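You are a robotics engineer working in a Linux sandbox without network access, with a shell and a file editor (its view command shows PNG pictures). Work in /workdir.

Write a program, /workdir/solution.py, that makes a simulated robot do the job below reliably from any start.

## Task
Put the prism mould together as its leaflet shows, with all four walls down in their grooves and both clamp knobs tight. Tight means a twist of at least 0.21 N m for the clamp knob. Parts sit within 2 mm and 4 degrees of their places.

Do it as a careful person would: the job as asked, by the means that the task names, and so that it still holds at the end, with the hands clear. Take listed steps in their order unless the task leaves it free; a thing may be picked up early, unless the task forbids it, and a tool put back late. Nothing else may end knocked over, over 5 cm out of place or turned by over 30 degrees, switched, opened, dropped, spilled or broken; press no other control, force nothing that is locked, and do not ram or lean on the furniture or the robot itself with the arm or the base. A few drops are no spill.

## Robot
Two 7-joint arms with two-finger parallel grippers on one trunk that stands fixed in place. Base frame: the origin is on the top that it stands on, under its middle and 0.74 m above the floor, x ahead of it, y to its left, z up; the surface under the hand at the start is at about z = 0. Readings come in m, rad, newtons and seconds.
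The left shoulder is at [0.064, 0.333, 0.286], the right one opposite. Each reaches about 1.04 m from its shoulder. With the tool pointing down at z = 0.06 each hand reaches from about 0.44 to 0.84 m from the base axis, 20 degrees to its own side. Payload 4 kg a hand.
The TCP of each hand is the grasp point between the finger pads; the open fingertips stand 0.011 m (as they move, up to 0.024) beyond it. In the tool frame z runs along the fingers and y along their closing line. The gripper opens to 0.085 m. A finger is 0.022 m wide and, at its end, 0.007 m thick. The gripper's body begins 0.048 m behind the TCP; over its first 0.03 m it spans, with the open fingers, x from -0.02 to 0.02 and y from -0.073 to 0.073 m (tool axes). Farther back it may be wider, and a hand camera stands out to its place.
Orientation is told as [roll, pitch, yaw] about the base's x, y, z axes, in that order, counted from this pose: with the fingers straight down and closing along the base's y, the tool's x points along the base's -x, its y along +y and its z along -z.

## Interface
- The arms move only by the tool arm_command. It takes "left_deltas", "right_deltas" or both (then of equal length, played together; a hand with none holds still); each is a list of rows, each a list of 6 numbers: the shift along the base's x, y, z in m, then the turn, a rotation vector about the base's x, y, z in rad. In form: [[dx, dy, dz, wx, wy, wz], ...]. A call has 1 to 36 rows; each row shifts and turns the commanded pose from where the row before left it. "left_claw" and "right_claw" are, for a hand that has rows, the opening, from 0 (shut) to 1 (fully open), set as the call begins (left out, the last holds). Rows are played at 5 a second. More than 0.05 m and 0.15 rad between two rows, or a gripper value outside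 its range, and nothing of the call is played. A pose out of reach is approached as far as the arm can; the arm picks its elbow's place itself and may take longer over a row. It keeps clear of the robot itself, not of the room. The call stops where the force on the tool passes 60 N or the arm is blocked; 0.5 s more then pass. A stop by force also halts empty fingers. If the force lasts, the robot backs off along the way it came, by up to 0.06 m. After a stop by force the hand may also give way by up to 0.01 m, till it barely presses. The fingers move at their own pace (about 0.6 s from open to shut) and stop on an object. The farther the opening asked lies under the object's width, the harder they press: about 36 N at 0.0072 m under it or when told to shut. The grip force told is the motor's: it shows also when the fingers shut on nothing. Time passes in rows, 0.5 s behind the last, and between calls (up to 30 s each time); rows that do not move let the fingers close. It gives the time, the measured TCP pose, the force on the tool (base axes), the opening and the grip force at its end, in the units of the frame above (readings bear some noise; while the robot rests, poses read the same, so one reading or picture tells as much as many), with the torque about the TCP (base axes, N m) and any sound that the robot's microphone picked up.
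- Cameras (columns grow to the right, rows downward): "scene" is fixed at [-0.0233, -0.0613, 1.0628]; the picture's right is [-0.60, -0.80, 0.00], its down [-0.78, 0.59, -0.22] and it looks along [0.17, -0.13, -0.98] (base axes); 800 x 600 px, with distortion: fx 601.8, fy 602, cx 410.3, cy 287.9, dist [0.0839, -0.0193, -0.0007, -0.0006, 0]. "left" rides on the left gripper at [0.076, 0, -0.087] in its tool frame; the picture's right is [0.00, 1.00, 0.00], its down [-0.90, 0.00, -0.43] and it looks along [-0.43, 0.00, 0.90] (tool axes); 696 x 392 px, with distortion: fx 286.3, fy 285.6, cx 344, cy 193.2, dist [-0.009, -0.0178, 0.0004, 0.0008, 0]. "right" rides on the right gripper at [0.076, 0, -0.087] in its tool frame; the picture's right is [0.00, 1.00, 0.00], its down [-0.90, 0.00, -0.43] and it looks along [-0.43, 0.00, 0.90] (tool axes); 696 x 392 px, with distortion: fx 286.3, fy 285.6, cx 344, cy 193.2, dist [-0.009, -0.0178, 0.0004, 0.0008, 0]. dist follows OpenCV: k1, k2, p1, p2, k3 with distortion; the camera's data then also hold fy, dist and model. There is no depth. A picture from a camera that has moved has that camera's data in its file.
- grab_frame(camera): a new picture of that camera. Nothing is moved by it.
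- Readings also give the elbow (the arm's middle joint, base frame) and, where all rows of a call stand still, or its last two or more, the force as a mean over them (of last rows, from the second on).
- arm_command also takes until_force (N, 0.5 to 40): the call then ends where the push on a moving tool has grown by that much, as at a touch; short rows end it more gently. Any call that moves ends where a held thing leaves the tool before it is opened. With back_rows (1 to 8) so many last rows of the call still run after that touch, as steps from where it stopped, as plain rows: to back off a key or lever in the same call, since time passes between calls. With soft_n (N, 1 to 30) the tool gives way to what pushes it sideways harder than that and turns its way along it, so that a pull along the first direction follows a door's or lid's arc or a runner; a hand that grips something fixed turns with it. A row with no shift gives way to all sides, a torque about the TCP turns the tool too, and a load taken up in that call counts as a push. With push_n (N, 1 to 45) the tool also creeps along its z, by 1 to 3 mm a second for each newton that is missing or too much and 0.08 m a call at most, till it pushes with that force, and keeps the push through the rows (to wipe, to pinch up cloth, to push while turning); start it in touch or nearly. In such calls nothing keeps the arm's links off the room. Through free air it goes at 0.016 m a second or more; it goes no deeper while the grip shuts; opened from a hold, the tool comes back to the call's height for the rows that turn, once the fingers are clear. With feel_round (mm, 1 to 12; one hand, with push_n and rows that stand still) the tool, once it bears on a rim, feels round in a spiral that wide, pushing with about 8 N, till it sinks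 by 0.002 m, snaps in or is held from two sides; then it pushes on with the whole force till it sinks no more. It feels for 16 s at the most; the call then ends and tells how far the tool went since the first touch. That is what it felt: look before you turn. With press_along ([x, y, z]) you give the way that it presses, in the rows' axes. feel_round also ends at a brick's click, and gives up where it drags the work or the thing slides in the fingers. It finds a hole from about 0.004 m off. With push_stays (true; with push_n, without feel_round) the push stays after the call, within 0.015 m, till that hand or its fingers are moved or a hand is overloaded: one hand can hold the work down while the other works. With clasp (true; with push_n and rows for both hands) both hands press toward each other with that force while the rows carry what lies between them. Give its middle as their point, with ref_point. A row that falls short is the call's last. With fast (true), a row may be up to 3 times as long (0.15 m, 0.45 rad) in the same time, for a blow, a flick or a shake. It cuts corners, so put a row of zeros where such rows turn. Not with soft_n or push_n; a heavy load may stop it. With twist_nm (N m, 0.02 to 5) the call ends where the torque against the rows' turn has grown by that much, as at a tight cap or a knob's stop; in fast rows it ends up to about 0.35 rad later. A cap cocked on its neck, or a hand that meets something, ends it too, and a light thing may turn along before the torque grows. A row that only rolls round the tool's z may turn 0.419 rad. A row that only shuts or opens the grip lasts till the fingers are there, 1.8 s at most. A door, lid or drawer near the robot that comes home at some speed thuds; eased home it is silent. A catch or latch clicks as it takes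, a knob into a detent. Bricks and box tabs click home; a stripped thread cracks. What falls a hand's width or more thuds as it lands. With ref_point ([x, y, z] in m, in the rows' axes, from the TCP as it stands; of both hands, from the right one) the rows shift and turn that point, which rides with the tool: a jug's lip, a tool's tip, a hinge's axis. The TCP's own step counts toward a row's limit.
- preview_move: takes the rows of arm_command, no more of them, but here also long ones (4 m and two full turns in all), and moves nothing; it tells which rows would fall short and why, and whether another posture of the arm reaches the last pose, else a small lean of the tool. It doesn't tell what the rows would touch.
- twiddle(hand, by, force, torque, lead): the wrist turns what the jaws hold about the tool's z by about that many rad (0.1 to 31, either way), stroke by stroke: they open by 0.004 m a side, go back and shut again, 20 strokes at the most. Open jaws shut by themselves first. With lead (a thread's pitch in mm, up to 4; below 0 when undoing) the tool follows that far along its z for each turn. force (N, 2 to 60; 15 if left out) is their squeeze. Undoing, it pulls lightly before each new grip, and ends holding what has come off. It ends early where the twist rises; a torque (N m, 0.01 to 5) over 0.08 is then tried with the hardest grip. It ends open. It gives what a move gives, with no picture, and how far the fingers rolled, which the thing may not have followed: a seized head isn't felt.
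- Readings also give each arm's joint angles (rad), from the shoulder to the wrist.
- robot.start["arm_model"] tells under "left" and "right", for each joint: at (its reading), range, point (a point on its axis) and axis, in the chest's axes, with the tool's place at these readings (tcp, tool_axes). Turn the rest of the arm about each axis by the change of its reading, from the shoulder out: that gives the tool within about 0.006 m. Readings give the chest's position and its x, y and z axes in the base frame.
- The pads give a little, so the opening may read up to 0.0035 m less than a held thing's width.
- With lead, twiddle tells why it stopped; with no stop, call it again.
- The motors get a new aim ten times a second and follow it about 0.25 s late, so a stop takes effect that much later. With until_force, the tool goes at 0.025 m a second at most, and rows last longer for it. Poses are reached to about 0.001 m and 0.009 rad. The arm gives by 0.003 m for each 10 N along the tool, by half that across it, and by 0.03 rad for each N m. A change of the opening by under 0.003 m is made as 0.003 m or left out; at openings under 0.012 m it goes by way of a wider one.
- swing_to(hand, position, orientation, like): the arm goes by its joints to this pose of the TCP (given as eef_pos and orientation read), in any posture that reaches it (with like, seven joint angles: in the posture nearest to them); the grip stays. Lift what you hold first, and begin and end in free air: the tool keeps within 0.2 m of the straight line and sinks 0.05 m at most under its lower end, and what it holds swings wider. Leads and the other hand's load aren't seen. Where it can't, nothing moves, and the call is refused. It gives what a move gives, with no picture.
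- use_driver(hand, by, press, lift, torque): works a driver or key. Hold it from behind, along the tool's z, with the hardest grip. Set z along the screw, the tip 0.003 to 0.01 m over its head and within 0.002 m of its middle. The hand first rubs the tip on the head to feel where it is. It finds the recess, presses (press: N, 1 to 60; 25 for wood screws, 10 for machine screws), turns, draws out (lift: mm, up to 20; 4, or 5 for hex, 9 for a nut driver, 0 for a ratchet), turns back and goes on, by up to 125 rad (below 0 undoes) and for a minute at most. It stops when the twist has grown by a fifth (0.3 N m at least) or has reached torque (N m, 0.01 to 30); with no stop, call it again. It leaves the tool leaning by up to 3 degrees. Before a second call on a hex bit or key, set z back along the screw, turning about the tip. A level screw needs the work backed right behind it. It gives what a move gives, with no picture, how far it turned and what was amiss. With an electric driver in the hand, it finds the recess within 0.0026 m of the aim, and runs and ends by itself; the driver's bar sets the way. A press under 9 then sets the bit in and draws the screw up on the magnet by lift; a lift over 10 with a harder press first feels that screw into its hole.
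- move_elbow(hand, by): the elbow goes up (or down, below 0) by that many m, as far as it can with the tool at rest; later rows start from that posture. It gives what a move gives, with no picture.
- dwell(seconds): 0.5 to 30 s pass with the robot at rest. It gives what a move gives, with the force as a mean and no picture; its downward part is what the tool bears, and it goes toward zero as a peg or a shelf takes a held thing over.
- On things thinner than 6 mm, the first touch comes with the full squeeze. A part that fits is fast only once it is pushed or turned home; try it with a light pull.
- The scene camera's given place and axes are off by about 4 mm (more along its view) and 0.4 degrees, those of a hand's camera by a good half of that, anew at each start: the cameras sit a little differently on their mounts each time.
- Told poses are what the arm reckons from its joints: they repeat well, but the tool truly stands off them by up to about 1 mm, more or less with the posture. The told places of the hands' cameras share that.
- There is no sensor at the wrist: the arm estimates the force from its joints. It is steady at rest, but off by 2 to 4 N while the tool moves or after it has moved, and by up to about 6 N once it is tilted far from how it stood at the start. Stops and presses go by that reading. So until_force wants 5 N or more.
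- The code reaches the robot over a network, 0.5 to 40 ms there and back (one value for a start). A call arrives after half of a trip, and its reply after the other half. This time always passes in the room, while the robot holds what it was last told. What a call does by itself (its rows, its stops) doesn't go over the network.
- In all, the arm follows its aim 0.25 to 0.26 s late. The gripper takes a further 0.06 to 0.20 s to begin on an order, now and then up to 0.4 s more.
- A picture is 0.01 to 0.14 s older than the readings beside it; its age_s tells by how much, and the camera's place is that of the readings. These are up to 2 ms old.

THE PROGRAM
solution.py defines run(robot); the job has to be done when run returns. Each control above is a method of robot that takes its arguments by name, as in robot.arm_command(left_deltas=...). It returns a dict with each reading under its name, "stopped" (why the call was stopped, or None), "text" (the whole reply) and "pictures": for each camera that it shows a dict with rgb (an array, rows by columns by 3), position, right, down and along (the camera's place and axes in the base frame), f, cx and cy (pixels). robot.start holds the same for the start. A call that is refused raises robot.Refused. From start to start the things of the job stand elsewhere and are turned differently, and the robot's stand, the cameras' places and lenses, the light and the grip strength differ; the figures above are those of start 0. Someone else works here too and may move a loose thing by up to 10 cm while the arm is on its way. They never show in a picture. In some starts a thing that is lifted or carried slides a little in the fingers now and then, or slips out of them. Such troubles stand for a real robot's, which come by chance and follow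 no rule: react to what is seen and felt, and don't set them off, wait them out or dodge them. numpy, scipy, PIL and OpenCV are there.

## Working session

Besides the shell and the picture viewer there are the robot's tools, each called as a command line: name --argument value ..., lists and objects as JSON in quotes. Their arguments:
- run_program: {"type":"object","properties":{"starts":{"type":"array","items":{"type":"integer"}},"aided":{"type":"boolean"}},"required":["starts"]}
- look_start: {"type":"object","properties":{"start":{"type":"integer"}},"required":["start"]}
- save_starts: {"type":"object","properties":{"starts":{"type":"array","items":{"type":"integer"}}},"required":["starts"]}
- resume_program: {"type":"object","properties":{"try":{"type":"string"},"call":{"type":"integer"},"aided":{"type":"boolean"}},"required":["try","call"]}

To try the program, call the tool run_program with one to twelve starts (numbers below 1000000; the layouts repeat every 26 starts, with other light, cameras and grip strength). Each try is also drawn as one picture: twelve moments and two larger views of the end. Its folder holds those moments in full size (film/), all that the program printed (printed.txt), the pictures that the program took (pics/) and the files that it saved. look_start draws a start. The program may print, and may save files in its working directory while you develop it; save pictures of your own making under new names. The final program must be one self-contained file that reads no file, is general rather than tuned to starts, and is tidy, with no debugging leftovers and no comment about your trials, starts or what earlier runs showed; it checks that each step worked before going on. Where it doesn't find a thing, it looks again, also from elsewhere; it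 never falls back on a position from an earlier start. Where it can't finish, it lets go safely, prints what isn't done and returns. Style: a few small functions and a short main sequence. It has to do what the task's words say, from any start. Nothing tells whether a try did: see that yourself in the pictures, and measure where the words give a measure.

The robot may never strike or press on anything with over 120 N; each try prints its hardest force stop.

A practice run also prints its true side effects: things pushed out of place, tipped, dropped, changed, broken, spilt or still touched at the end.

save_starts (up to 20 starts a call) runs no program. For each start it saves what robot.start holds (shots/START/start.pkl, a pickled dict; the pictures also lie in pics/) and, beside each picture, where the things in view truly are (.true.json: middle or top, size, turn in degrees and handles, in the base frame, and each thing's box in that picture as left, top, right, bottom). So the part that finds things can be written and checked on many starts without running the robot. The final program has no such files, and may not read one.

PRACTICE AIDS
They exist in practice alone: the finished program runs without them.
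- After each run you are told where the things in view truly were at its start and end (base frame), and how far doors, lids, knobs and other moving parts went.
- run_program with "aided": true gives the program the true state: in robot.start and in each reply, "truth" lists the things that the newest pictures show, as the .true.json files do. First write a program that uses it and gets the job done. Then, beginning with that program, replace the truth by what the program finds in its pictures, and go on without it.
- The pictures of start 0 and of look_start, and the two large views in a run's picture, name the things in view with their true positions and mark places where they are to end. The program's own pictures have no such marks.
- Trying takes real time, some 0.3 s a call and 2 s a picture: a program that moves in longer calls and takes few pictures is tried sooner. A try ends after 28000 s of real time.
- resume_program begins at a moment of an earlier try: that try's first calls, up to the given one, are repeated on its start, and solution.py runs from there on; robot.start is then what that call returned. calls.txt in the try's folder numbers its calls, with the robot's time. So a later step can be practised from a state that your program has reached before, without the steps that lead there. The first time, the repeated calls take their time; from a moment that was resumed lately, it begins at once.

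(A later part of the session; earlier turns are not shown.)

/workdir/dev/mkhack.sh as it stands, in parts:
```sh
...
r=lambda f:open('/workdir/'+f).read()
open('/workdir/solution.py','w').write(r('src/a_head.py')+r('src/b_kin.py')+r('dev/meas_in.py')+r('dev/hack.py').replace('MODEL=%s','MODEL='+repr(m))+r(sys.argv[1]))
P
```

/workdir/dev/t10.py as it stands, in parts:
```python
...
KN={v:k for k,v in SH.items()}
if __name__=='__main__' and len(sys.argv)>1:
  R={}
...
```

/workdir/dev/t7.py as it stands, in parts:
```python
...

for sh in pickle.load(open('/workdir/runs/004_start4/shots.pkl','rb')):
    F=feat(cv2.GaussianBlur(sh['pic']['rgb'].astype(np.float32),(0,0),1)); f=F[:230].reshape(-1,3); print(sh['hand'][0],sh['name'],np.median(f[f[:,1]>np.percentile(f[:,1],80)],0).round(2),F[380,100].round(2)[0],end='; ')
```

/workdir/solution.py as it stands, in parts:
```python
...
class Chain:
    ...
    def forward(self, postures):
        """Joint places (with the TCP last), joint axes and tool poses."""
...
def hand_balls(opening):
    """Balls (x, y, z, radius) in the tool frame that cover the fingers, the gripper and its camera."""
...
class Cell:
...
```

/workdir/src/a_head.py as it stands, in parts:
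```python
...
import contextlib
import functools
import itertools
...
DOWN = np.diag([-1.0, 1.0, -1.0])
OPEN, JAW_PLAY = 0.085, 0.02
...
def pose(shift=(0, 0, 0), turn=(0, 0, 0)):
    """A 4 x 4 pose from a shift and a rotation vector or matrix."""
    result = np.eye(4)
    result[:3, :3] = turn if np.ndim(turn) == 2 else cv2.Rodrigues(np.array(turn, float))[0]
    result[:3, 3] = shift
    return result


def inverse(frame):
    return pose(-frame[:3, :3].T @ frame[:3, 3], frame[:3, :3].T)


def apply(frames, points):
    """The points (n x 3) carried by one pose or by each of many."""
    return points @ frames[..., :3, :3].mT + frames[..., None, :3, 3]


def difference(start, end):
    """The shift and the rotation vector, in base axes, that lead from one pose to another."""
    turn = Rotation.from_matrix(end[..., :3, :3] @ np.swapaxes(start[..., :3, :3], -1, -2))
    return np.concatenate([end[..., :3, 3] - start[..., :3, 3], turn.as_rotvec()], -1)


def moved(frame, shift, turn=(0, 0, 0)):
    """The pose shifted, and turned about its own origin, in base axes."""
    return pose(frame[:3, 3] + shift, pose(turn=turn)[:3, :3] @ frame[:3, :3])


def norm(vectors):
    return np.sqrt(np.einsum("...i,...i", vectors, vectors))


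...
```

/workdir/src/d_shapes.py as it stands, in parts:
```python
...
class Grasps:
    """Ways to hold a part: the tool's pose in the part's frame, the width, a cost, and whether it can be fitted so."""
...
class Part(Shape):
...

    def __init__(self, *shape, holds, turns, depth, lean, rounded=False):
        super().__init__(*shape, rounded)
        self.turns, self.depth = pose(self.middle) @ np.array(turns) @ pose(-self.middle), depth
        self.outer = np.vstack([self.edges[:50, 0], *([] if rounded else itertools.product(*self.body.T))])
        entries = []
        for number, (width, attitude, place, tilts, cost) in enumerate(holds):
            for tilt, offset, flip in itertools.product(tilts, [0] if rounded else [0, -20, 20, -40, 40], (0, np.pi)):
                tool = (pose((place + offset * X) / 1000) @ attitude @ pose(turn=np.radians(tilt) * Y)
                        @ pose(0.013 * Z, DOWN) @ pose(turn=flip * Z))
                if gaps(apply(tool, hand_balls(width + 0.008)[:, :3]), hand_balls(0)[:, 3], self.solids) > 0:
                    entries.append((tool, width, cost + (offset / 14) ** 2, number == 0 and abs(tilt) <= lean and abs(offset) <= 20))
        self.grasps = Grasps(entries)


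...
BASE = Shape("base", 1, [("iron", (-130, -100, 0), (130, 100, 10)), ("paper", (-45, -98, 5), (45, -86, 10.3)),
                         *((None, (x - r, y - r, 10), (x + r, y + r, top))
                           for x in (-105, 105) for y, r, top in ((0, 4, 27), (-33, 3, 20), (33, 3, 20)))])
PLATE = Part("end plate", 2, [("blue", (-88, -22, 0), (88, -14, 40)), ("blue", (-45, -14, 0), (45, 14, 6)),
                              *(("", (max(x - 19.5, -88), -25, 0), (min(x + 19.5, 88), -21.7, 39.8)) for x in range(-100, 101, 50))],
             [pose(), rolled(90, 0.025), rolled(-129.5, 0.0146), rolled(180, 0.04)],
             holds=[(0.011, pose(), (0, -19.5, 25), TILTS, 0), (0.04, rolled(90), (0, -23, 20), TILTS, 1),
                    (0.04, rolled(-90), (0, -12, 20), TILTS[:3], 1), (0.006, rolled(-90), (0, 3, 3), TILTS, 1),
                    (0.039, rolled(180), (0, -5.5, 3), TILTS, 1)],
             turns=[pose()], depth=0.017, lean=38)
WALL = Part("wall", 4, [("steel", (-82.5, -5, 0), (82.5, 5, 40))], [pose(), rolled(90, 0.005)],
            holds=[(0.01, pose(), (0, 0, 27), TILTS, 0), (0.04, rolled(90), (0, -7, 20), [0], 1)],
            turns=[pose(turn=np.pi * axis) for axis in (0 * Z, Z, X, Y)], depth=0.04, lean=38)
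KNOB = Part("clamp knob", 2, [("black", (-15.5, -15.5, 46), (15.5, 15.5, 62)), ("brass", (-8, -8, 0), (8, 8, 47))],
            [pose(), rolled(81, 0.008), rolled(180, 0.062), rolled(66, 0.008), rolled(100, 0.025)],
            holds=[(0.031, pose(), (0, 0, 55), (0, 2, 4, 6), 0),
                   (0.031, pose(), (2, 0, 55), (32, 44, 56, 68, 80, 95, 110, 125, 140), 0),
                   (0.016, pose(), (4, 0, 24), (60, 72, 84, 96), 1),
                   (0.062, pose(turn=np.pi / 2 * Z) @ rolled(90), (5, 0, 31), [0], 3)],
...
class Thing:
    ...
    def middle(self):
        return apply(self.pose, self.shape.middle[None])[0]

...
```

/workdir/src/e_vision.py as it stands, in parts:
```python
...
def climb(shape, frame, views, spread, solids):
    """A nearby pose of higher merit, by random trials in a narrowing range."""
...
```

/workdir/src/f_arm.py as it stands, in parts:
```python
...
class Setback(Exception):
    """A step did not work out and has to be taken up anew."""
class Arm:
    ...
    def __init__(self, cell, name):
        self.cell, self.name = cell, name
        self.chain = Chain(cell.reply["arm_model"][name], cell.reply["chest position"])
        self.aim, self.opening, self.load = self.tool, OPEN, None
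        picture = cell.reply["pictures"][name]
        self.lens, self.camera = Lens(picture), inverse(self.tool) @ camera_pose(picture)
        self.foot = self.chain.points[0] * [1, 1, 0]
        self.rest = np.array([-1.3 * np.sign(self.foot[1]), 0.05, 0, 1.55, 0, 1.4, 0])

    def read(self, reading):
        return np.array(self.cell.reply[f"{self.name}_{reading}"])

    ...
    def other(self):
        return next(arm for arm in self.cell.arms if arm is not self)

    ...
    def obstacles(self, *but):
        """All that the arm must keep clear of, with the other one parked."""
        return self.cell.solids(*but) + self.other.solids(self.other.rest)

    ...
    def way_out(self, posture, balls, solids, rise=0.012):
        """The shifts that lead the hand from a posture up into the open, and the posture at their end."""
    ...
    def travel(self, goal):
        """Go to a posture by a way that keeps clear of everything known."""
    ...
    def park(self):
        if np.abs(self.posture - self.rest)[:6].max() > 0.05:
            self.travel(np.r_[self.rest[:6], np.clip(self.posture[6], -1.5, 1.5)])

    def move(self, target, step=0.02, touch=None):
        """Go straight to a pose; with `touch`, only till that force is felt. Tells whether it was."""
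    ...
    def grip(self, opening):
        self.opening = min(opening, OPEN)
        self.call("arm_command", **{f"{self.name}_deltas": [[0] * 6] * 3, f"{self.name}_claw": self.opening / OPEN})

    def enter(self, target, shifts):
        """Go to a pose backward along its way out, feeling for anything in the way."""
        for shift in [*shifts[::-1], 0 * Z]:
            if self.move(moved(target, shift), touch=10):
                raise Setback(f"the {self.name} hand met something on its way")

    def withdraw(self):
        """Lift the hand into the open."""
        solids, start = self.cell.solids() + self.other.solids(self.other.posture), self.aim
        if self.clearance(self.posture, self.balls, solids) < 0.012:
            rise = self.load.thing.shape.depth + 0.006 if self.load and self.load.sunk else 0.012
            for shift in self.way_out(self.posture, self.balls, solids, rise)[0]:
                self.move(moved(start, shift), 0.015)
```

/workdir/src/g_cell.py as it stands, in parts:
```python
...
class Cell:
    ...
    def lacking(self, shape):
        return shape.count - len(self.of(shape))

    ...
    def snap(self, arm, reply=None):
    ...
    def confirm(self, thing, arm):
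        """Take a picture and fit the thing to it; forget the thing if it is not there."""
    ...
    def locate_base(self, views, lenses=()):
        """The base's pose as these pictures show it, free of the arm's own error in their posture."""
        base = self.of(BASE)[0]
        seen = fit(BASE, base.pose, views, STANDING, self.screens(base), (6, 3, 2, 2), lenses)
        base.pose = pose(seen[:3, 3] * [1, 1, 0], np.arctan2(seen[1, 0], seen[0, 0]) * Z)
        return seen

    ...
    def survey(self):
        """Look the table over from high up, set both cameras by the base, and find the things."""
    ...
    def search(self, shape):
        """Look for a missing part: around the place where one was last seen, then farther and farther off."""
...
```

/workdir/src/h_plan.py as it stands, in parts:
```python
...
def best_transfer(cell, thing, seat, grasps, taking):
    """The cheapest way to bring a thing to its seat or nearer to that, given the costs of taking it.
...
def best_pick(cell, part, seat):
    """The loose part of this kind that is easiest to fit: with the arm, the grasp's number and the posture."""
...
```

```bash
cd /workdir && python3 - <<'P'
s=open('src/d_shapes.py').read()
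s=s.replace("(0, -19.5, 25)","(0, -19.5, 30)").replace('''                    entries.append((tool, width, cost + (offset / 14) ** 2, number == 0 and abs(tilt) <= lean and abs(offset) <= 20))
''','''                    fitting = number == 0 and abs(tilt) <= lean and abs(offset) <= 20
                    entries.append((tool, width, cost + (offset / 12) ** 2 + 4 * fitting * abs(tilt) / lean, fitting))
''').replace("lean=8","lean=6")
open('src/d_shapes.py','w').write(s)
P
cat > src/i_work.py <<'P'


# ---------------------------------------------------------------- taking and putting

IN_HAND = np.array([0.012, 0.0006, 0.012, 0.004, 0.3, 0.006])
PROBES = np.array([(0, 0, 0), (1, 0, 0), (-1, 0, 0), (0, 1, 0), (0, -1, 0)]) * 0.0011
PITCH_MM, TIGHT = 1.25, 0.35


class Load:
    """A part in a hand. `grasp` is the tool's pose in the part's frame."""

    def __init__(self, thing, grasp, width, fitting):
        self.thing, self.grasp, self.width, self.fitting, self.sunk = thing, grasp, width, fitting, False

    @property
    def balls(self):
        outer = apply(inverse(self.grasp), self.thing.shape.outer)
        return np.vstack([hand_balls(self.width), np.c_[outer, np.full(len(outer), 0.003)]])


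def take(arm, thing, number, posture):
    """Grasp a thing, looking at it from above and again just before the fingers shut, and lift it."""
    cell, grasps = arm.cell, thing.shape.grasps
    grasp, width = grasps.tools[number], grasps.widths[number]
    thing.pose = arm.chain.forward(posture)[2][0] @ inverse(grasp)
    shifts, hover = arm.way_out(posture, grasps.hands[number], arm.obstacles())
    arm.other.park()
    arm.grip(width + JAW_PLAY)
    arm.travel(hover)
    target = aim_anew(arm, thing, thing.pose @ grasp, 0.008)
    arm.enter(target, shifts)
    arm.move(aim_anew(arm, thing, target, 0.005))
    load = Load(thing, inverse(thing.pose) @ arm.tool, width, grasps.fitting[number])
    arm.grip(width - 0.01)
    cell.views = []
    if abs(arm.read("width") - width) > 0.003:
        arm.grip(width + JAW_PLAY)
        raise Setback(f"the fingers did not shut on the {thing.shape.name}")
    cell.things.remove(thing)
    arm.load, load.sunk = load, thing.middle[2] > 0.027
    arm.withdraw()
    load.sunk = False


def aim_anew(arm, thing, target, limit):
    """The tool's target, moved along with the thing as a new picture shows it."""
    before = thing.pose
    arm.cell.confirm(thing, arm)
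    if thing.shape.rounded:
        thing.pose = thing.pose @ pose(turn=-(difference(before, thing.pose)[3:] @ thing.pose[:3, 2]) * Z)
    result = thing.pose @ inverse(before) @ target
    if norm(difference(target, result) * np.repeat([1, 0.03], 3)) > limit:
        raise Setback(f"the {thing.shape.name} lies otherwise than was thought")
    return result


def inspect(arm):
    """Take a picture and find from it how the load sits in the fingers."""
    view, load = arm.cell.snap(arm), arm.load
    if abs(arm.read("width") - load.width) > 0.004:
        raise Setback(f"the {load.thing.shape.name} slipped out")
    close, part, upright = copy.copy(view), load.thing.shape, pose(turn=DOWN)
    close.told = upright @ arm.camera
    thought = upright @ inverse(load.grasp)
    seen = fit(part, climb(part, thought, [close], IN_HAND, ()), [close], IN_HAND / 4)
    if np.abs(apply(seen, part.outer) - apply(thought, part.outer)).max() < 0.003:
        seen = fit(part, thought, [close], [0.0005, 0.0005, 0.0002, 0.002, 0.002, 0.005])
    load.grasp = inverse(seen) @ upright
    load.thing.pose = view.told @ inverse(arm.camera) @ inverse(load.grasp)
    return view


def put(arm, seat):
    """Bring the load to its seat if that can be done as it is held, else to a place to grasp it anew."""
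    cell, load = arm.cell, arm.load
    inspect(arm)
    held = Grasps([(load.grasp, load.width, 0, load.fitting)])
    taking = np.array([[0 if one is arm else np.inf] for one in cell.arms])
    cost, _, place, posture = best_transfer(cell, load.thing, seat, held, taking)
    if cost == np.inf:
        raise Setback(f"there is no place for the {load.thing.shape.name}")
    part, tool = load.thing.shape, arm.chain.forward(posture)[2][0]
    turn = part.turns[norm(difference(place @ part.turns @ load.grasp, tool)).argmin()]
    shifts, hover = arm.way_out(posture, load.balls, arm.obstacles(), part.depth + 0.008 if place is seat else 0.012)
    arm.travel(hover)
    inspect(arm)
    if place is seat:
        arm.enter(moved(seat @ turn @ load.grasp, (part.depth + 0.008) * Z), np.subtract(shifts, (part.depth + 0.008) * Z))
        place = insert(arm, seat @ turn)
    else:
        place = place @ turn
        arm.enter(moved(place @ load.grasp, 0.012 * Z), np.subtract(shifts, 0.012 * Z))
        arm.move(moved(place @ load.grasp, -0.006 * Z), 0.0015, touch=6)
    thing, fitted = load.thing, load.sunk
    let_go(arm, place)
    return thing if fitted else None


def insert(arm, seat):
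    """Lower the load into its seat, as the camera sees that; where it meets an edge, try a little beside."""
    cell, load, part = arm.cell, arm.load, arm.load.thing.shape
    on_base = inverse(cell.of(BASE)[0].pose) @ seat
    for probe in PROBES:
        seat = cell.locate_base([inspect(arm)]) @ on_base
        home = seat @ pose(probe) @ load.grasp
        arm.move(moved(home, (part.depth + 0.005) * Z))
        load.sunk = True
        arm.move(moved(home, -0.004 * Z), 0.002, touch=part.push)
        if arm.tool[2, 3] - home[2, 3] < part.proud:
            return seat
        arm.move(moved(home, (part.depth + 0.008) * Z))
        load.sunk = False
    load.fitting = False
    raise Setback(f"the {part.name} did not go in")


def let_go(arm, place):
    """Open the fingers, leaving the load at this place."""
    thing = arm.load.thing
    arm.grip(arm.load.width + JAW_PLAY)
    arm.load, thing.pose, arm.cell.views = None, place, []
    arm.cell.things.append(thing)


def tighten(arm, knob):
    """Screw a knob down its stud until it is tight, and make sure by a second try that it turns no more."""
    for _ in range(8):
        arm.move(moved(arm.aim, (knob.pose - arm.aim @ pose(0.013 * Z))[:3, 3] * [1, 1, 0]))
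        stopped = arm.call("twiddle", hand=arm.name, by=31, lead=PITCH_MM, torque=TIGHT) or ""
        arm.aim, arm.opening = arm.tool, float(arm.read("width"))
        if "torque asked for" in stopped and arm.cell.reply["fingers rolled"] < 0.5:
            return
    raise Setback("the clamp knob did not get tight")


def check_seated(arm, thing):
    """Look whether a part that was just let go sits in its place."""
    place = thing.pose
    arm.cell.confirm(thing, arm)
    if np.abs(apply(thing.pose, thing.shape.core) - apply(place, thing.shape.core)).max() > 0.004:
        raise Setback(f"the {thing.shape.name} does not sit in its place")
    thing.pose, thing.fitted = place, True


def recover(cell):
    """After a setback: forget a load that is gone and lift the hands."""
    for arm in cell.arms:
        if arm.load and arm.read("width") < arm.load.width - 0.004:
            arm.load, cell.last_seen, cell.views = None, arm.tool[:3, 3] * [1, 1, 0], []
            arm.grip(OPEN / 2)
        with contextlib.suppress(Setback):
            arm.withdraw()


def install(cell, part, on_base):
    """Fit one part of this kind at its place on the base. Tells whether that worked."""
    for _ in range(14):
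        seat = cell.of(BASE)[0].pose @ on_base
        try:
            arm = next((arm for arm in cell.arms if arm.load), None)
            if arm is None:
                if cell.lacking(part):
                    cell.search(part)
                arm, *pick = best_pick(cell, part, seat)
                take(arm, *pick)
            thing = put(arm, seat)
            if thing and part is KNOB:
                tighten(arm, thing)
            arm.withdraw()
            if thing:
                check_seated(arm, thing)
                return True
        except Setback as setback:
            print(f"Trying again: {setback}.")
            recover(cell)
    return False


# ---------------------------------------------------------------- the job

STEPS = [("the left end plate", PLATE, pose((-0.105, 0, 0.01), np.pi / 2 * Z)),
         ("the right end plate", PLATE, pose((0.105, 0, 0.01), -np.pi / 2 * Z)),
         *((f"wall {count + 1}", WALL, pose((0, 0.075 - 0.05 * count, 0.01))) for count in range(4)),
         ("the left knob", KNOB, pose((-0.105, 0, 0.016))),
         ("the right knob", KNOB, pose((0.105, 0, 0.016)))]


def run(robot):
    cell, todo = Cell(robot), list(STEPS)
    try:
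        cell.survey()
        while todo and install(cell, *todo[0][1:]):
            todo.pop(0)
        for arm in cell.arms:
            arm.park()
    except Setback as setback:
        print(f"Stopping: {setback}.")
    print("Not done: " + ", ".join(step[0] for step in todo) + "." if todo else "The mould is assembled and both knobs are tight.")
P
python3 - <<'P'
s=open('src/d_shapes.py').read()
s=s.replace("holds, turns, depth, lean, rounded=False):","holds, turns, lean, depth, push, proud, rounded=False):").replace("self.turns, self.depth = pose(self.middle) @ np.array(turns) @ pose(-self.middle), depth","self.turns = pose(self.middle) @ np.array(turns) @ pose(-self.middle)\n        self.depth, self.push, self.proud = depth, push, proud")
s=s.replace("depth=0.017, lean=38","lean=38, depth=0.017, push=14, proud=0.003").replace("depth=0.04, lean=38","lean=38, depth=0.04, push=12, proud=0.003").replace("depth=0.011, lean=6","lean=6, depth=0.011, push=6, proud=0.009")
open('src/d_shapes.py','w').write(s)
s=open('src/a_head.py').read()
s=s.replace("import functools","import copy\nimport functools")
open('src/a_head.py','w').write(s)
s=open('src/f_arm.py').read()
s=s.replace("self.opening = min(opening, OPEN)","self.opening = float(np.clip(opening, 0, OPEN))")
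open('src/f_arm.py','w').write(s)
P
cat > dev/hook.py <<'P'


# ======== dev hook
import pickle as _pk, time as _tm, traceback as _tb, builtins as _bi
np.set_printoptions(precision=2,suppress=True,linewidth=200)
class _S: log=None; t=0; truth=None; n=0; cell=None; sets=0
def L(*a): _bi.print('%3d %5.0f'%(_S.n,_S.t),*a,file=_S.log,flush=True)
def print(*a):
    L('!!',*a); _S.sets+=1
    if not a[0].startswith('Trying'): _bi.print(*a,'t=%d setbacks=%d'%(_S.t,_S.sets-1))
class _Rec:
    def __init__(s,robot):
        s.r,s.start,s.Refused=robot,robot.start,robot.Refused; s.f=open('rec.pkl' if not hasattr(robot,'replay') else '/dev/null','wb'); _pk.dump(robot.start,s.f)
    def __getattr__(s,name):
        def call(**k):
            try: r=getattr(s.r,name)(**k)
            except s.Refused as e: _pk.dump((name,k,str(e)),s.f); raise
            _S.n+=1; _S.t=r.get('time',_S.t)
            if name=='grab_frame': _S.truth=r.get('truth')
            _pk.dump((name,k,dict(r,pictures={c:dict(p,rgb=cv2.imencode('.png',p['rgb'])[1]) for c,p in r['pictures'].items()} if name=='grab_frame' else {})),s.f); s.f.flush()
            if name=='twiddle': L('  twiddle',r.get('fingers rolled'),r['stopped'],np.array(r[k['hand']+'_eef_pos'])*1000,r[k['hand']+'_orientation'])
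            elif r.get('stopped') and 'as much as' not in r['stopped'] or 'reach' in r['text'] or 'sound' in r['text']: L('  ',name,[l[:200] for l in r['text'].split('\n') if not l.startswith(('left_','right_','chest','time'))])
            return r
        return call
_N={'end plate':'grooved end plate','wall':'mould wall','clamp knob':'clamp knob','base':'prism mould base','leaflet':'prism mould leaflet','peg block':'knob peg block','mortar prism':'mortar prism'}
def _err(th,T=None):
    T=th.pose if T is None else T; m=apply(T,th.shape.middle[None])[0]; c=[t for t in _S.truth or [] if t['name']==_N[th.shape.name]]
    own='%s at %s yaw %.1f tilt %.1f'%(th.shape.name,(m*1000).round(1),np.degrees(np.arctan2(T[1,0],T[0,0])),np.degrees(np.arccos(min(1,abs(T[2,2])))))
    if not c: return own
    t=min(c,key=lambda t:norm(m-t['centre'])); return own+' | err %s yaw %s tilt %s'%(((m-t['centre'])*1000).round(1),t.get('yaw'),t.get('tilt'))
def _wrap(owner,name,after=None,before=None):
    f=owner[name] if isinstance(owner,dict) else getattr(owner,name)
    def g(*a,**k):
        b=before(*a,**k) if before else None
        r=f(*a,**k)
        if after: after(r,b,*a,**k)
        return r
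    owner.__setitem__(name,g) if isinstance(owner,dict) else setattr(owner,name,g)
_G=globals()
_wrap(Cell,'__init__',lambda r,b,c,*a:setattr(_S,'cell',c))
_wrap(Cell,'detect',lambda r,b,c,*a:[L(' detect',[s.name for s in a[0]][:2],len(c.views),'cpu %.1f'%(_tm.process_time()-b[1]))]+[L('  found %s %.2f'%(t.shape.name,t.score),t.middle*1000,t.pose[2,:3]) for t in c.things if t not in b[0]],lambda c,*a:(list(c.things),_tm.process_time()))
_wrap(Cell,'calibrate',lambda r,b,c,a:L('calibrated',a.name,a.lens.mount_error*1000,_err(c.of(BASE)[0])))
_wrap(Cell,'confirm',lambda r,b,c,t,a:L('  confirm %.2f'%t.score,_err(t)))
_wrap(Cell,'locate_base',lambda r,b,c,v,l=():l or L('  base',r[:3,3]*1000,r[2,:2]*1000,'%.2f'%np.degrees(np.arctan2(r[1,0],r[0,0]))))
_wrap(_G,'take',lambda r,b,a,*x:L('  width',a.read('width'),a.read('grip_force')),lambda a,t,n,q:L('take',a.name,t.shape.name,t.middle*1000,'grasp',n,'tilt %.0f'%np.degrees(np.arccos(min(1,-a.chain.forward(q)[2][0,2,2]))),q))
_wrap(_G,'inspect',lambda r,b,a:L('  inspect',difference(inverse(b),inverse(a.load.grasp))*1000,a.read('width'),_err(a.load.thing)),lambda a:a.load.grasp)
_wrap(_G,'insert',lambda r,b,a,s:L('  inserted',difference(r@a.load.grasp,a.tool)*1000,a.read('contact_force')))
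_wrap(_G,'let_go',None,lambda a,p:L('  let go',p[:3,3]*1000,difference(p@a.load.grasp,a.tool)*1000))
_wrap(Arm,'move',lambda r,b,a,t,*x,**k:r and L('  touch',difference(t,a.tool)*1000,a.read('contact_force')))
_run=run
def run(robot):
    _S.log=_S.log or open('log.txt','w')
    try: _run(_Rec(robot))
    except Exception: L(_tb.format_exc()); _bi.print(_tb.format_exc()[-300:])
    L('cpu',_tm.process_time())
P
cat > dev/build.sh <<'P'
cd /workdir; cat src/*.py > solution.py; [ "$1" = final ] || cat dev/hook.py >> solution.py; python3 -c "import solution" && wc -l solution.py
P
cat > dev/replay.py <<'P'
"replay.py RUNDIR [ncalls] : runs RUNDIR/solution.py on the recorded replies; stops after ncalls; leaves module in S"
import sys,pickle,cv2,types,glob,numpy as np
class Stop(BaseException): pass
class Fake:
    replay=True
    class Refused(Exception): pass
    def __init__(s,d,n): s.f=open(d+'/rec.pkl','rb'); s.start=pickle.load(s.f); s.n=n
    def __getattr__(s,name):
        def call(**k):
            if s.n<=0: raise Stop
            try: n,k0,r=pickle.load(s.f)
            except EOFError: raise Stop
            assert n==name,(n,name)
            if isinstance(r,str): raise s.Refused(r)
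            s.n-=1
            for p in r['pictures'].values(): p['rgb']=cv2.imdecode(p['rgb'],1)
            return r
        return call
def replay(d,n=9999,log='/dev/null'):
    d=glob.glob('/workdir/runs/'+d)[0]; S=types.ModuleType('S'); exec(compile(open(d+'/solution.py').read(),d+'/solution.py','exec'),S.__dict__); S._S.log=open(log,'w')
    try: S.run(Fake(d,n))
    except Stop: pass
    return S
if __name__=='__main__': replay(sys.argv[1],int(sys.argv[2]),'/dev/stdout')
P
sh dev/build.sh
```

```text
1311 solution.py
```

run_program --starts '[2,20,23]' --aided true

```text
start 2: the program ran to its end; ended at 873 s after 572 calls; force stops 0; side effects: pm wall1 is still touched; picture: runs/017_start2/film.png
truly, at the start (base frame, m): grooved end plate middle [0.262, -0.353, 0.02], turned -77.0 degrees; grooved end plate middle [0.176, -0.572, 0.02], turned -167.0 degrees; mould wall middle [0.295, 0.229, 0.02], turned -86.0 degrees; mould wall middle [0.353, 0.041, 0.02], turned -173.0 degrees; mould wall middle [0.425, 0.187, 0.02], turned -180.0 degrees; mould wall middle [0.461, 0.064, 0.02], turned -93.0 degrees; clamp knob middle [0.402, -0.56, 0.012], turned 34.0 degrees; clamp knob middle [0.454, -0.313, 0.012], turned 23.0 degrees; prism mould leaflet middle [0.591, -0.16, 0.133], turned -89.0 degrees; knob peg block middle [0.312, -0.519, 0.013], turned -114.0 degrees; mortar prism middle [0.65, 0.296, 0.02], turned -85.0 degrees; mortar prism middle [0.65, 0.358, 0.02], turned -92.0 degrees; prism mould base middle [0.305, -0.12, 0.014], turned -90.0 degrees
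truly, at the end (base frame, m): grooved end plate middle [0.305, -0.22, 0.03], turned -90.0 degrees; grooved end plate middle [0.305, -0.02, 0.03], turned 90.0 degrees; mould wall middle [0.38, -0.121, 0.03], turned -90.0 degrees; mould wall middle [0.169, 0.033, 0.393], turned -4.0 degrees; mould wall middle [0.33, -0.119, 0.03], turned 90.0 degrees; mould wall middle [0.461, 0.064, 0.02], turned -93.0 degrees; clamp knob middle [0.402, -0.56, 0.012], turned 34.0 degrees; clamp knob middle [0.454, -0.313, 0.012], turned 23.0 degrees; prism mould base middle [0.305, -0.12, 0.014], turned -90.0 degrees
Not done: wall 3, wall 4, the left knob, the right knob. t=873 setbacks=24

start 20: the program ran to its end; ended at 840 s after 534 calls; force stops 0; side effects: pm base was pushed out of place; pm wall0 is still touched; picture: runs/017_start20/film.png
truly, at the start (base frame, m): grooved end plate middle [0.383, -0.464, 0.02], turned 80.0 degrees; grooved end plate middle [0.222, -0.699, 0.02], turned -89.0 degrees; mould wall middle [0.214, 0.063, 0.02], turned -140.0 degrees; mould wall middle [0.464, -0.074, 0.02], turned -89.0 degrees; mould wall middle [0.418, 0.022, 0.02], turned -97.0 degrees; mould wall middle [0.096, -0.116, 0.02], turned 38.0 degrees; clamp knob middle [0.2, -0.513, 0.012], turned -125.0 degrees; clamp knob middle [0.443, -0.312, 0.012], turned 45.0 degrees; prism mould base middle [0.305, -0.22, 0.014], turned -90.0 degrees; prism mould leaflet middle [0.599, -0.332, 0.133], turned -87.0 degrees; knob peg block middle [0.305, -0.61, 0.013], turned -90.0 degrees; mortar prism middle [0.65, 0.196, 0.02], turned -85.0 degrees
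truly, at the end (base frame, m): grooved end plate middle [0.312, -0.194, 0.03], turned -99.0 degrees; grooved end plate middle [0.342, 0.003, 0.03], turned 81.0 degrees; mould wall middle [0.165, 0.707, 0.365], turned 78.0 degrees; mould wall middle [0.401, -0.108, 0.03], turned -99.0 degrees; mould wall middle [0.352, -0.099, 0.03], turned -99.0 degrees; mould wall middle [0.096, -0.116, 0.02], turned 38.0 degrees; clamp knob middle [0.2, -0.513, 0.012], turned -125.0 degrees; clamp knob middle [0.443, -0.312, 0.012], turned 45.0 degrees; prism mould base middle [0.327, -0.095, 0.014], turned -99.0 degrees
Not done: wall 3, wall 4, the left knob, the right knob. t=839 setbacks=11

start 23: the program ran to its end; ended at 849 s after 553 calls; force stops 0; side effects: none; picture: runs/017_start23/film.png
truly, at the start (base frame, m): grooved end plate middle [0.356, -0.414, 0.02], turned 81.0 degrees; grooved end plate middle [0.388, -0.498, 0.02], turned 80.0 degrees; mould wall middle [0.063, -0.1, 0.02], turned -176.0 degrees; mould wall middle [0.174, 0.031, 0.02], turned -139.0 degrees; mould wall middle [0.3, 0.062, 0.02], turned -86.0 degrees; mould wall middle [0.371, 0.016, 0.02], turned -90.0 degrees; clamp knob middle [0.168, -0.654, 0.012], turned 178.0 degrees; clamp knob middle [0.305, -0.681, 0.012], turned -31.0 degrees; prism mould leaflet middle [0.605, -0.18, 0.133], turned -91.0 degrees; prism mould base middle [0.305, -0.22, 0.014], turned -90.0 degrees; knob peg block middle [0.305, -0.61, 0.013], turned -90.0 degrees; mortar prism middle [0.65, 0.196, 0.02], turned -85.0 degrees
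truly, at the end (base frame, m): grooved end plate middle [0.305, -0.12, 0.03], turned 90.0 degrees; grooved end plate middle [0.305, -0.32, 0.03], turned -90.0 degrees; mould wall middle [0.063, -0.1, 0.02], turned -176.0 degrees; mould wall middle [0.329, -0.219, 0.05], turned 90.0 degrees; mould wall middle [0.344, 0.247, 0.02], turned -123.0 degrees; mould wall middle [0.38, -0.219, 0.03], turned -90.0 degrees; clamp knob middle [0.168, -0.654, 0.012], turned 178.0 degrees; clamp knob middle [0.305, -0.681, 0.012], turned -31.0 degrees
Not done: wall 2, wall 3, wall 4, the left knob, the right knob. t=848 setbacks=14
```

```bash
cd /workdir; cut -c1-230 runs/017_start2/log.txt | head -150
```

```text
 44    80  detect ['leaflet', 'base'] 10 cpu 2.6
 44    80   found base 0.78 [ 303.9  -120.29    5.15] [0. 0. 1.]
 44    80   found leaflet 0.59 [ 565.65 -163.58  133.41] [0.   0.88 0.47]
 56   104 calibrated left [-1.6   0.84  2.67 -3.39  1.79  1.27] base at [ 305.8 -119.8    5.2] yaw -89.9 tilt 0.0 | err [ 0.8  0.2 -8.8] yaw -90.0 tilt 0
 67   127 calibrated right [ 0.25  2.58  2.52 -1.25 -0.05 -0.  ] base at [ 305.9 -119.7    5.2] yaw -90.2 tilt 0.0 | err [ 0.9  0.3 -8.8] yaw -90.0 tilt 0
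 67   127  detect ['leaflet', 'base'] 16 cpu 13.3
 67   127   found peg block 0.87 [ 313.17 -518.73    6.  ] [-0.  0.  1.]
 67   127   found mortar prism 0.83 [651.88 297.05  20.  ] [ 0. -0.  1.]
 67   127   found wall 0.80 [354.14  42.02  20.  ] [ 0. -0.  1.]
 67   127   found wall 0.79 [295.95 230.11  20.  ] [-0. -0.  1.]
 67   127   found wall 0.79 [426.11 187.7   20.  ] [-0.  0.  1.]
 67   127   found end plate 0.76 [ 262.37 -352.59   20.  ] [-0. -0.  1.]
 67   127   found mortar prism 0.76 [651.29 359.29  20.  ] [-0. -0.  1.]
 67   127   found wall 0.73 [463.39  64.45  20.  ] [-0.  0.  1.]
 67   127   found mortar prism 0.73 [651.47 421.98  20.  ] [-0. -0.  1.]
 67   127   found clamp knob 0.72 [ 454.63 -313.28   13.26] [-0.07  0.98  0.18]
 67   127   found end plate 0.70 [ 175.1  -571.28   20.  ] [-0. -0.  1.]
 67   127   found clamp knob 0.66 [ 402.71 -559.91   11.88] [0.05 0.98 0.19]
 67   127 take right end plate [ 175.1  -571.28   20.  ] grasp 2 tilt 0 [-1.1   0.5  -0.    2.36  0.    0.28 -0.25]
 73   150   confirm 0.80 end plate at [ 176.4 -572.4   20. ] yaw 102.7 tilt 0.0 | err [ 0.4 -0.4  0. ] yaw -167.0 tilt 0
 77   156   confirm 0.70 end plate at [ 176.2 -572.3   20. ] yaw 102.7 tilt 0.0 | err [ 0.2 -0.3  0. ] yaw -167.0 tilt 0
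 80   160   width 0.0108 41.9
 82   161   inspect [ 1.29 -0.1   2.58 -1.15 48.52  0.4 ] 0.0108 end plate at [ 176.1 -572.1  104.3] yaw 102.7 tilt 3.0 | err [ 0.1 -0.1 -0.7] yaw -167.0 tilt 3
 86   171   inspect [ 0.49 -0.04  0.61  0.79 30.44  0.55] 0.0108 end plate at [306.6 -20.3 129.4] yaw -0.1 tilt 1.5 | err [0.6 0.7 0.4] yaw 90.0 tilt 2
 90   176   inspect [-0.05 -0.36 -0.03  0.24  0.42  5.03] 0.0108 end plate at [306.4 -20.5  55.2] yaw -0.4 tilt 0.1 | err [1.4 0.5 1.2] yaw 90.0 tilt 1
 90   176   base [ 305.97 -120.19   -0.28] [0.42 0.49] -90.05
 92   180   inserted [ 0.01  0.45  0.75  1.02 -5.13  1.72] [-3.3  0.1  6.1]
 92   180   let go [306.05 -15.19   9.67] [ 0.01  0.45  0.75  1.02 -5.13  1.72]
 96   184   confirm 0.86 end plate at [306.6 -20.4  30.5] yaw -0.0 tilt 0.6 | err [1.6 0.6 0.5] yaw 90.0 tilt 0
 96   184 take right end plate [ 262.37 -352.59   20.  ] grasp 12 tilt 12 [ 0.03  0.52 -0.    2.38  0.09  0.45  0.1 ]
101   194   confirm 0.83 end plate at [ 262.1 -352.3   20. ] yaw -167.5 tilt 0.0 | err [0.1 0.7 0. ] yaw -77.0 tilt 0
105   200   confirm 0.86 end plate at [ 261.8 -352.5   20. ] yaw -167.5 tilt 0.0 | err [-0.2  0.5  0. ] yaw -77.0 tilt 0
108   204   width 0.0108 42.0
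110   205   inspect [-0.21 -0.07 -0.18 -1.93  0.2   1.41] 0.0108 end plate at [ 261.6 -352.4  106.9] yaw -167.6 tilt 0.4 | err [ 0.6  0.6 -0.1] yaw -77.0 tilt 0
113   208   inspect [-0.09 -0.14 -0.12 -1.78 -0.29  3.3 ] 0.0108 end plate at [ 305.9 -219.7  129.5] yaw 179.8 tilt 0.2 | err [-0.1  0.3 -0.5] yaw -90.0 tilt 0
117   213   inspect [ 0.03 -0.03 -0.02 -0.49 -0.39  0.23] 0.0108 end plate at [ 305.8 -219.5   54.5] yaw 179.8 tilt 0.2 | err [-0.2  0.5  0.5] yaw -90.0 tilt 0
117   213   base [ 305.65 -119.81   -0.13] [0.06 0.33] -90.27
119   218   touch [-0.18  0.19  4.18 -0.18 -0.18  1.27] [-1.3  0.3 -6.7]
119   218   inserted [-0.18  0.19  0.18 -0.18 -0.18  1.27] [-1.3  0.3 -6.7]
119   218   let go [ 305.15 -224.8     9.88] [-0.18  0.19  0.18 -0.18 -0.18  1.27]
123   222   confirm 0.78 end plate at [ 305.2 -219.2   29.7] yaw 179.8 tilt 0.1 | err [ 0.2 -0.2 -0.3] yaw -90.0 tilt 0
123   222 take right wall [295.95 230.11  20.  ] grasp 1 tilt 0 [ 1.17  0.97 -0.    1.19  0.    0.98  0.47]
129   230   confirm 0.92 wall at [295.3 229.1  20. ] yaw 93.7 tilt 0.0 | err [0.3 0.1 0. ] yaw -86.0 tilt 0
133   236   confirm 0.91 wall at [294.6 233.4  20. ] yaw 93.7 tilt 0.0 | err [-0.4  4.4  0. ] yaw -86.0 tilt 0
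136   240   width 0.01 42.1
138   241   inspect [ 0.   -0.63 -0.03 -0.2   0.16 -1.44] 0.01 wall at [294.9 233.9 107. ] yaw 93.7 tilt 0.2 | err [-0.1  3.9 -1. ] yaw -86.0 tilt 0
141   245   inspect [  9.7    0.08  -3.72  -1.14 -91.21  -0.67] 0.01 wall at [ 380.3 -108.6  156.4] yaw 90.0 tilt 5.3 | err [ 0.3 16.4  3.4] yaw -90.0 tilt 0
145   251   inspect [-5.17  0.19  2.95  0.55 29.67  3.18] 0.01 wall at [ 381.3 -125.6   75.8] yaw 89.7 tilt 1.2 | err [0.3 9.4 0.8] yaw -90.0 tilt 4
145   251   base [ 305.81 -119.82   -0.13] [0.01 0.08] -90.27
147   256   touch [ -0.06   0.44  24.51 -10.37   2.55  -0.48] [-0.8  1.6 -0.5]
150   257   inspect [  -8.81   -0.03    7.61    1.21 -145.08   -2.51] 0.01 wall at [ 380.1 -125.6   68.8] yaw 89.8 tilt 8.5 | err [ 1.1  3.4 -9.2] yaw -90.0 tilt 15
150   257   base [ 305.72 -119.4    -0.18] [0.14 0.1 ] -90.26
152   263   touch [-0.15  0.23 15.43 -7.34 -1.47  0.88] [-0.4  3.3 -3.6]
155   265   inspect [ -6.22  -0.12   0.79   1.12 -82.9    1.58] 0.01 wall at [ 380.6 -122.4   75.9] yaw 89.7 tilt 4.7 | err [  0.6  -0.4 -11.1] yaw -90.0 tilt 14
155   265   base [ 305.94 -119.55   -0.11] [0.08 0.06] -90.30
157   271   touch [-0.11  0.13 13.09 -6.28  1.01  0.18] [-1.3  2.4 -0.8]
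160   272   inspect [  -2.3    -0.     -2.78   -3.08 -146.27    2.98] 0.01 wall at [ 380.4 -121.1   79.8] yaw 89.3 tilt 8.4 | err [ 0.4 -0.1 -9.2] yaw -91.0 tilt 14
160   272   base [ 305.42 -119.81    0.17] [ 0.1  -0.06] -90.29
162   278   touch [ 0.09 -0.78 16.99 -5.53 -1.66 -2.77] [ 0.   1.4 -5.8]
165   280   inspect [  -3.25   -0.06   -5.23   -0.54 -127.57    1.37] 0.01 wall at [ 379.1 -122.2   81.3] yaw 89.6 tilt 7.1 | err [ 0.1 -1.2 -6.7] yaw -90.0 tilt 14
165   280   base [ 305.67 -119.78    0.26] [0.6  0.21] -90.18
167   285   touch [ 0.17 -2.05 23.95 -5.6  -0.08 -4.26] [ 1.2 -1.6 -5.7]
168   286 !! Trying again: the wall did not go in.
171   288   inspect [ -5.38  -0.09  -2.52   2.94 -57.49   0.69] 0.01 wall at [ 381.6 -124.6  164.4] yaw 89.6 tilt 3.5 | err [ 0.6 -5.6 -7.6] yaw -90.0 tilt 9
175   298 !! Trying again: the wall slipped out.
176   299  detect ['wall'] 0 cpu 0.0
180   304  detect ['wall'] 1 cpu 0.2
180   304   found wall 0.89 [ 647.11 -502.93   19.36] [0.01 0.01 1.  ]
180   304 take right wall [ 647.11 -502.93   19.36] grasp 0 tilt 1 [-0.28  0.98 -0.    1.16  0.01  1.01 -0.18]
185   311   confirm 0.93 wall at [ 646.5 -503.    18. ] yaw 153.8 tilt 1.4 | err [ 0.5  0.  -2. ] yaw 154.0 tilt 0
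189   317   confirm 0.91 wall at [ 646.4 -502.8   19.1] yaw 153.7 tilt 1.7 | err [ 0.4  0.2 -0.9] yaw 154.0 tilt 0
192   321   width 0.01 41.3
194   322   inspect [ 4.64  0.65 -1.82 -0.55 50.74  2.99] 0.01 wall at [ 649.4 -503.6  108.1] yaw 153.6 tilt 1.3 | err [ 3.4 -1.6  1.1] yaw 154.0 tilt 0
198   329   inspect [ 10.33   0.13   2.03   0.13 -26.8   -0.88] 0.01 wall at [ 380.6 -109.3  150.4] yaw -90.2 tilt 1.5 | err [ 0.6 13.7 -1.6] yaw -90.0 tilt 1
202   335   inspect [-0.    0.07 -0.    0.02 -0.01 -0.99] 0.01 wall at [ 380.7 -119.8   77.5] yaw -90.2 tilt 0.0 | err [ 0.7 14.2 -1.5] yaw -90.0 tilt 1
202   335   base [ 305.79 -119.51   -0.2 ] [0.01 0.11] -90.25
204   340   touch [ 0.13  0.14 24.7  -8.11  0.35 -0.2 ] [-1.5  3.  -3.8]
207   341   inspect [  -3.38    0.09    5.26   -0.06 -248.25   -1.76] 0.01 wall at [ 380.9 -118.    71.7] yaw -90.0 tilt 14.2 | err [ 0.9 15.  -6.3] yaw -90.0 tilt 15
207   341   base [ 305.76 -119.29   -0.15] [0.14 0.08] -90.23
209   346   touch [-0.14  0.47 23.19 -6.22 -0.03 -0.53] [-1.   3.1 -3.3]
212   348   inspect [  -6.23   -0.04    3.96   -0.06 -230.36    0.95] 0.01 wall at [ 380.7 -121.8   71.5] yaw -90.2 tilt 13.2 | err [ 0.7 14.2 -8.5] yaw -90.0 tilt 15
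212   348   base [ 305.76 -119.51   -0.04] [-0.26  0.04] -90.29
214   354   touch [ 0.53  0.08 20.41 -3.97  1.6  -0.48] [ 0.7  1.3 -3.5]
217   355   inspect [  -5.53    0.1     3.03   -3.18 -153.79    0.42] 0.01 wall at [ 380.8 -119.    72.2] yaw -90.4 tilt 8.8 | err [ 0.8 14.  -9.8] yaw -90.0 tilt 15
217   355   base [ 306.24 -119.86    0.49] [0.39 0.1 ] -90.20
219   361   touch [-0.15  0.05 16.91 -5.11  1.06 -1.28] [ 1.4  1.4 -3.4]
222   363   inspect [ -14.03    0.13   -4.8    -1.91 -218.49    0.34] 0.01 wall at [ 382.2 -129.2   74.2] yaw -90.2 tilt 12.4 | err [  0.2   4.8 -12.8] yaw -90.0 tilt 15
222   363   base [ 305.79 -119.96    0.12] [0.39 0.13] -90.23
224   369   touch [  0.47   0.01  13.69 -10.59  -0.16   0.75] [ 1.9  1.4 -4. ]
225   370 !! Trying again: the wall did not go in.
228   372   inspect [   2.07   -0.02   -4.62   -2.02 -301.59    1.26] 0.01 wall at [ 379.3 -116.   168.7] yaw -90.2 tilt 17.3 | err [ 0.3 11.  -7.3] yaw -90.0 tilt 14
228   372 !! Trying again: there is no place for the wall.
230   374   inspect [-0.98 -0.09 -4.11 -0.42 18.47  0.31] 0.01 wall at [ 379.3 -120.1  170.9] yaw -90.2 tilt 16.2 | err [ 0.3  6.9 -5.1] yaw -90.0 tilt 14
230   374 !! Trying again: there is no place for the wall.
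232   377   inspect [ 0.1   0.02  0.01  0.22  0.12 -0.7 ] 0.01 wall at [ 379.3 -120.   170.9] yaw -90.2 tilt 16.2 | err [ 0.3  7.  -5.1] yaw -90.0 tilt 14
232   377 !! Trying again: there is no place for the wall.
234   379   inspect [ 0.06  0.02  0.01  0.03  0.08 -0.07] 0.01 wall at [ 379.3 -120.   171. ] yaw -90.2 tilt 16.2 | err [ 0.3  7.  -5. ] yaw -90.0 tilt 14
234   379 !! Trying again: there is no place for the wall.
236   381   inspect [ 0.05  0.01  0.    0.22  0.08 -0.72] 0.01 wall at [ 379.3 -119.9  171. ] yaw -90.2 tilt 16.2 | err [ 0.3  7.1 -5. ] yaw -90.0 tilt 14
236   381 !! Trying again: there is no place for the wall.
238   383   inspect [-1.24  0.   -0.09 -0.09 25.05  0.58] 0.01 wall at [ 379.3 -121.3  170.3] yaw -90.2 tilt 14.7 | err [ 0.3  5.7 -5.7] yaw -90.0 tilt 14
243   397   inspect [  2.78   0.14  -5.72  -1.7  -46.31   1.16] 0.01 wall at [ 598.1 -560.5  112.1] yaw -168.7 tilt 2.5 | err [5.1 0.5 1.1] yaw -168.0 tilt 1
246   403   touch [-0.12 -0.03 12.    0.2   4.2  -0.51] [-0.2  1.3 -0.4]
246   403   let go [ 600. -560.    0.] [-0.12 -0.03  6.    0.2   4.2  -0.51]
248   407 take right wall [ 600. -560.   20.] grasp 0 tilt 0 [-0.41  0.93 -0.    1.29  0.    0.92  0.6 ]
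254   420   confirm 0.92 wall at [ 595.6 -560.2   20. ] yaw -168.9 tilt 0.0 | err [ 0.6 -0.2 -0. ] yaw -169.0 tilt 0
258   426   confirm 0.88 wall at [ 595.4 -560.4   20. ] yaw -168.7 tilt 0.0 | err [ 0.4 -0.4 -0. ] yaw -169.0 tilt 0
261   430   width 0.01 42.0
263   431   inspect [18.96  0.    0.51 -0.57 57.16 -2.05] 0.01 wall at [ 612.7 -557.3  105.5] yaw -168.6 tilt 3.4 | err [17.7  2.7 -1.5] yaw -169.0 tilt 0
267   438   inspect [ -0.2    0.     2.05  -0.27 -31.45   0.36] 0.01 wall at [ 380.9 -119.7  150.9] yaw -90.5 tilt 1.8 | err [ 0.9 18.3 -4.1] yaw -90.0 tilt 3
271   444   inspect [-5.15  0.08  1.3  -0.24 22.51 -0.58] 0.01 wall at [ 381.  -125.    76.2] yaw -90.1 tilt 1.3 | err [ 1.  13.  -4.8] yaw -90.0 tilt 2
271   444   base [ 305.82 -119.47   -0.17] [0.13 0.08] -90.23
273   448   touch [ 0.41  0.78 20.19 -5.65 -0.89 -0.39] [-1.6  1.9 -4.8]
276   450   inspect [ -11.91   -0.14    4.64    0.76 -155.23    3.38] 0.01 wall at [ 380.5 -128.    72.9] yaw -90.3 tilt 8.7 | err [ 0.5  3.  -9.1] yaw -90.0 tilt 15
276   450   base [ 305.61 -119.44   -0.34] [0.13 0.15] -90.22
278   456   touch [ 0.29  0.42 15.95 -6.88 -1.98  0.88] [ 1.8  3.8 -3.2]
281   458   inspect [   6.15   -0.06   -2.26    1.25 -226.96    0.11] 0.01 wall at [ 381.  -109.9   79.7] yaw -90.2 tilt 13.1 | err [ 0.  14.1 -6.3] yaw -90.0 tilt 14
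281   458   base [ 305.81 -119.53   -0.24] [0.03 0.13] -90.25
283   463   touch [  0.5    0.51  22.62 -10.94  -0.67   3.08] [ 0.4  2.5 -1.9]
286   465   inspect [ -18.94    0.04   -3.64   -1.34 -173.66   -1.32] 0.01 wall at [ 381.2 -133.8   74.4] yaw -90.0 tilt 9.9 | err [ 0.2 -0.8 -5.6] yaw -90.0 tilt 15
286   465   base [ 305.6  -119.65   -0.04] [ 0.17 -0.02] -90.25
288   469   touch [ 0.45 -0.51 30.45 -4.46  1.08 -3.56] [ 0.5 -0.6 -5. ]
291   471   inspect [  0.64   0.11  -1.29  -1.09 -56.65  -0.03] 0.01 wall at [ 382.3 -118.3   79. ] yaw -90.5 tilt 3.5 | err [ 0.3  0.7 -5. ] yaw -90.0 tilt 5
291   471   base [ 305.84 -120.      0.13] [0.58 0.27] -90.20
293   477   inserted [-0.22  0.42 -3.62 14.3  -3.04  1.87] [ 1.2  0.9 -0.2]
293   477   let go [ 380.84 -120.25   10.15] [-0.22  0.42 -3.62 14.3  -3.04  1.87]
297   482   confirm 0.91 wall at [ 380.1 -120.5   29.3] yaw -90.1 tilt 1.3 | err [ 0.1  0.5 -0.7] yaw -90.0 tilt 0
297   482 take right wall [426.11 187.7   20.  ] grasp 0 tilt 0 [ 0.95  1.03 -0.    1.06  0.    1.06  2.19]
303   492   confirm 0.92 wall at [425.4 186.9  20. ] yaw -0.4 tilt 0.0 | err [ 0.4 -0.1 -0. ] yaw -180.0 tilt 0
307   498   confirm 0.81 wall at [425.6 187.3  20. ] yaw 0.0 tilt 0.0 | err [ 0.6  0.3 -0. ] yaw -180.0 tilt 0
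310   502   width 0.01 41.5
312   503   inspect [17.62 -0.03 -0.76 -0.56 30.79  1.8 ] 0.01 wall at [408.7 187.1 107. ] yaw -0.1 tilt 1.7 | err [-16.3   0.1   0. ] yaw -180.0 tilt 0
315   509   inspect [ -0.73   0.02  -0.33  -0.26 -58.42   0.97] 0.01 wall at [ 330.9 -119.5  153. ] yaw -90.1 tilt 3.2 | err [-0.1 17.5  0. ] yaw 90.0 tilt 2
319   514   inspect [-5.83  0.09  2.37  1.41 33.07 -2.06] 0.01 wall at [ 330.8 -127.    75.3] yaw -89.9 tilt 1.9 | err [ 0.8 11.  -1.7] yaw 90.0 tilt 2
319   514   base [ 306.1  -119.68   -0.03] [ 0.26 -0.11] -90.23
321   519   touch [-0.22  0.06 23.46 -6.3   0.46 -1.46] [-1.9  1.7 -4.1]
324   521   inspect [   5.22    0.1     7.79   -0.18 -179.03   -2.88] 0.01 wall at [ 330.9 -111.3   69. ] yaw -90.2 tilt 10.4 | err [  0.9  18.7 -10. ] yaw 90.0 tilt 15
324   521   base [ 305.92 -119.84    0.14] [ 0.2  -0.13] -90.24
326   526   touch [ 0.08  0.5  19.84 -7.39  0.07  3.07] [ 1.6  2.8 -5. ]
329   528   inspect [  -7.36   -0.01    3.73    0.02 -124.62   -1.85] 0.01 wall at [ 330.7 -125.4   72.8] yaw -90.0 tilt 6.9 | err [  0.7  15.6 -11.2] yaw 90.0 tilt 16
329   528   base [ 306.   -119.69    0.06] [ 0.15 -0.07] -90.27
331   534   touch [-0.08 -0.05 16.34 -1.06  0.74 -3.64] [-0.3  1.8 -5.6]
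334   536   inspect [  -1.95   -0.03    0.     -2.92 -137.56    2.7 ] 0.01 wall at [ 330.6 -117.7   76.5] yaw -90.7 tilt 8.0 | err [  0.6  17.3 -10.5] yaw 89.0 tilt 16
334   536   base [ 305.71 -119.7     0.08] [ 0.2  -0.12] -90.27
336   541   touch [-0.05 -0.5  18.39 -4.57 -0.96 -0.48] [ 0.6  2.7 -5.8]
339   543   inspect [ -19.82    0.12   -1.36    0.94 -182.56    2.09] 0.01 wall at [ 331.9 -134.6   70.2] yaw -90.4 tilt 10.5 | err [  0.9   3.4 -14.8] yaw 90.0 tilt 16
339   543   base [ 305.96 -119.89    0.07] [ 0.19 -0.07] -90.25
341   549   touch [-0.48 -0.32  9.97 -7.14  1.13  0.46] [-0.3  2.1 -4. ]
342   550 !! Trying again: the wall did not go in.
345   553   inspect [  -0.     -0.18   -7.81    0.85 -264.27   -0.1 ] 0.01 wall at [ 329.1 -119.7  170.3] yaw -90.2 tilt 15.1 | err [ 0.1  6.3 -8.7] yaw 90.0 tilt 14
```

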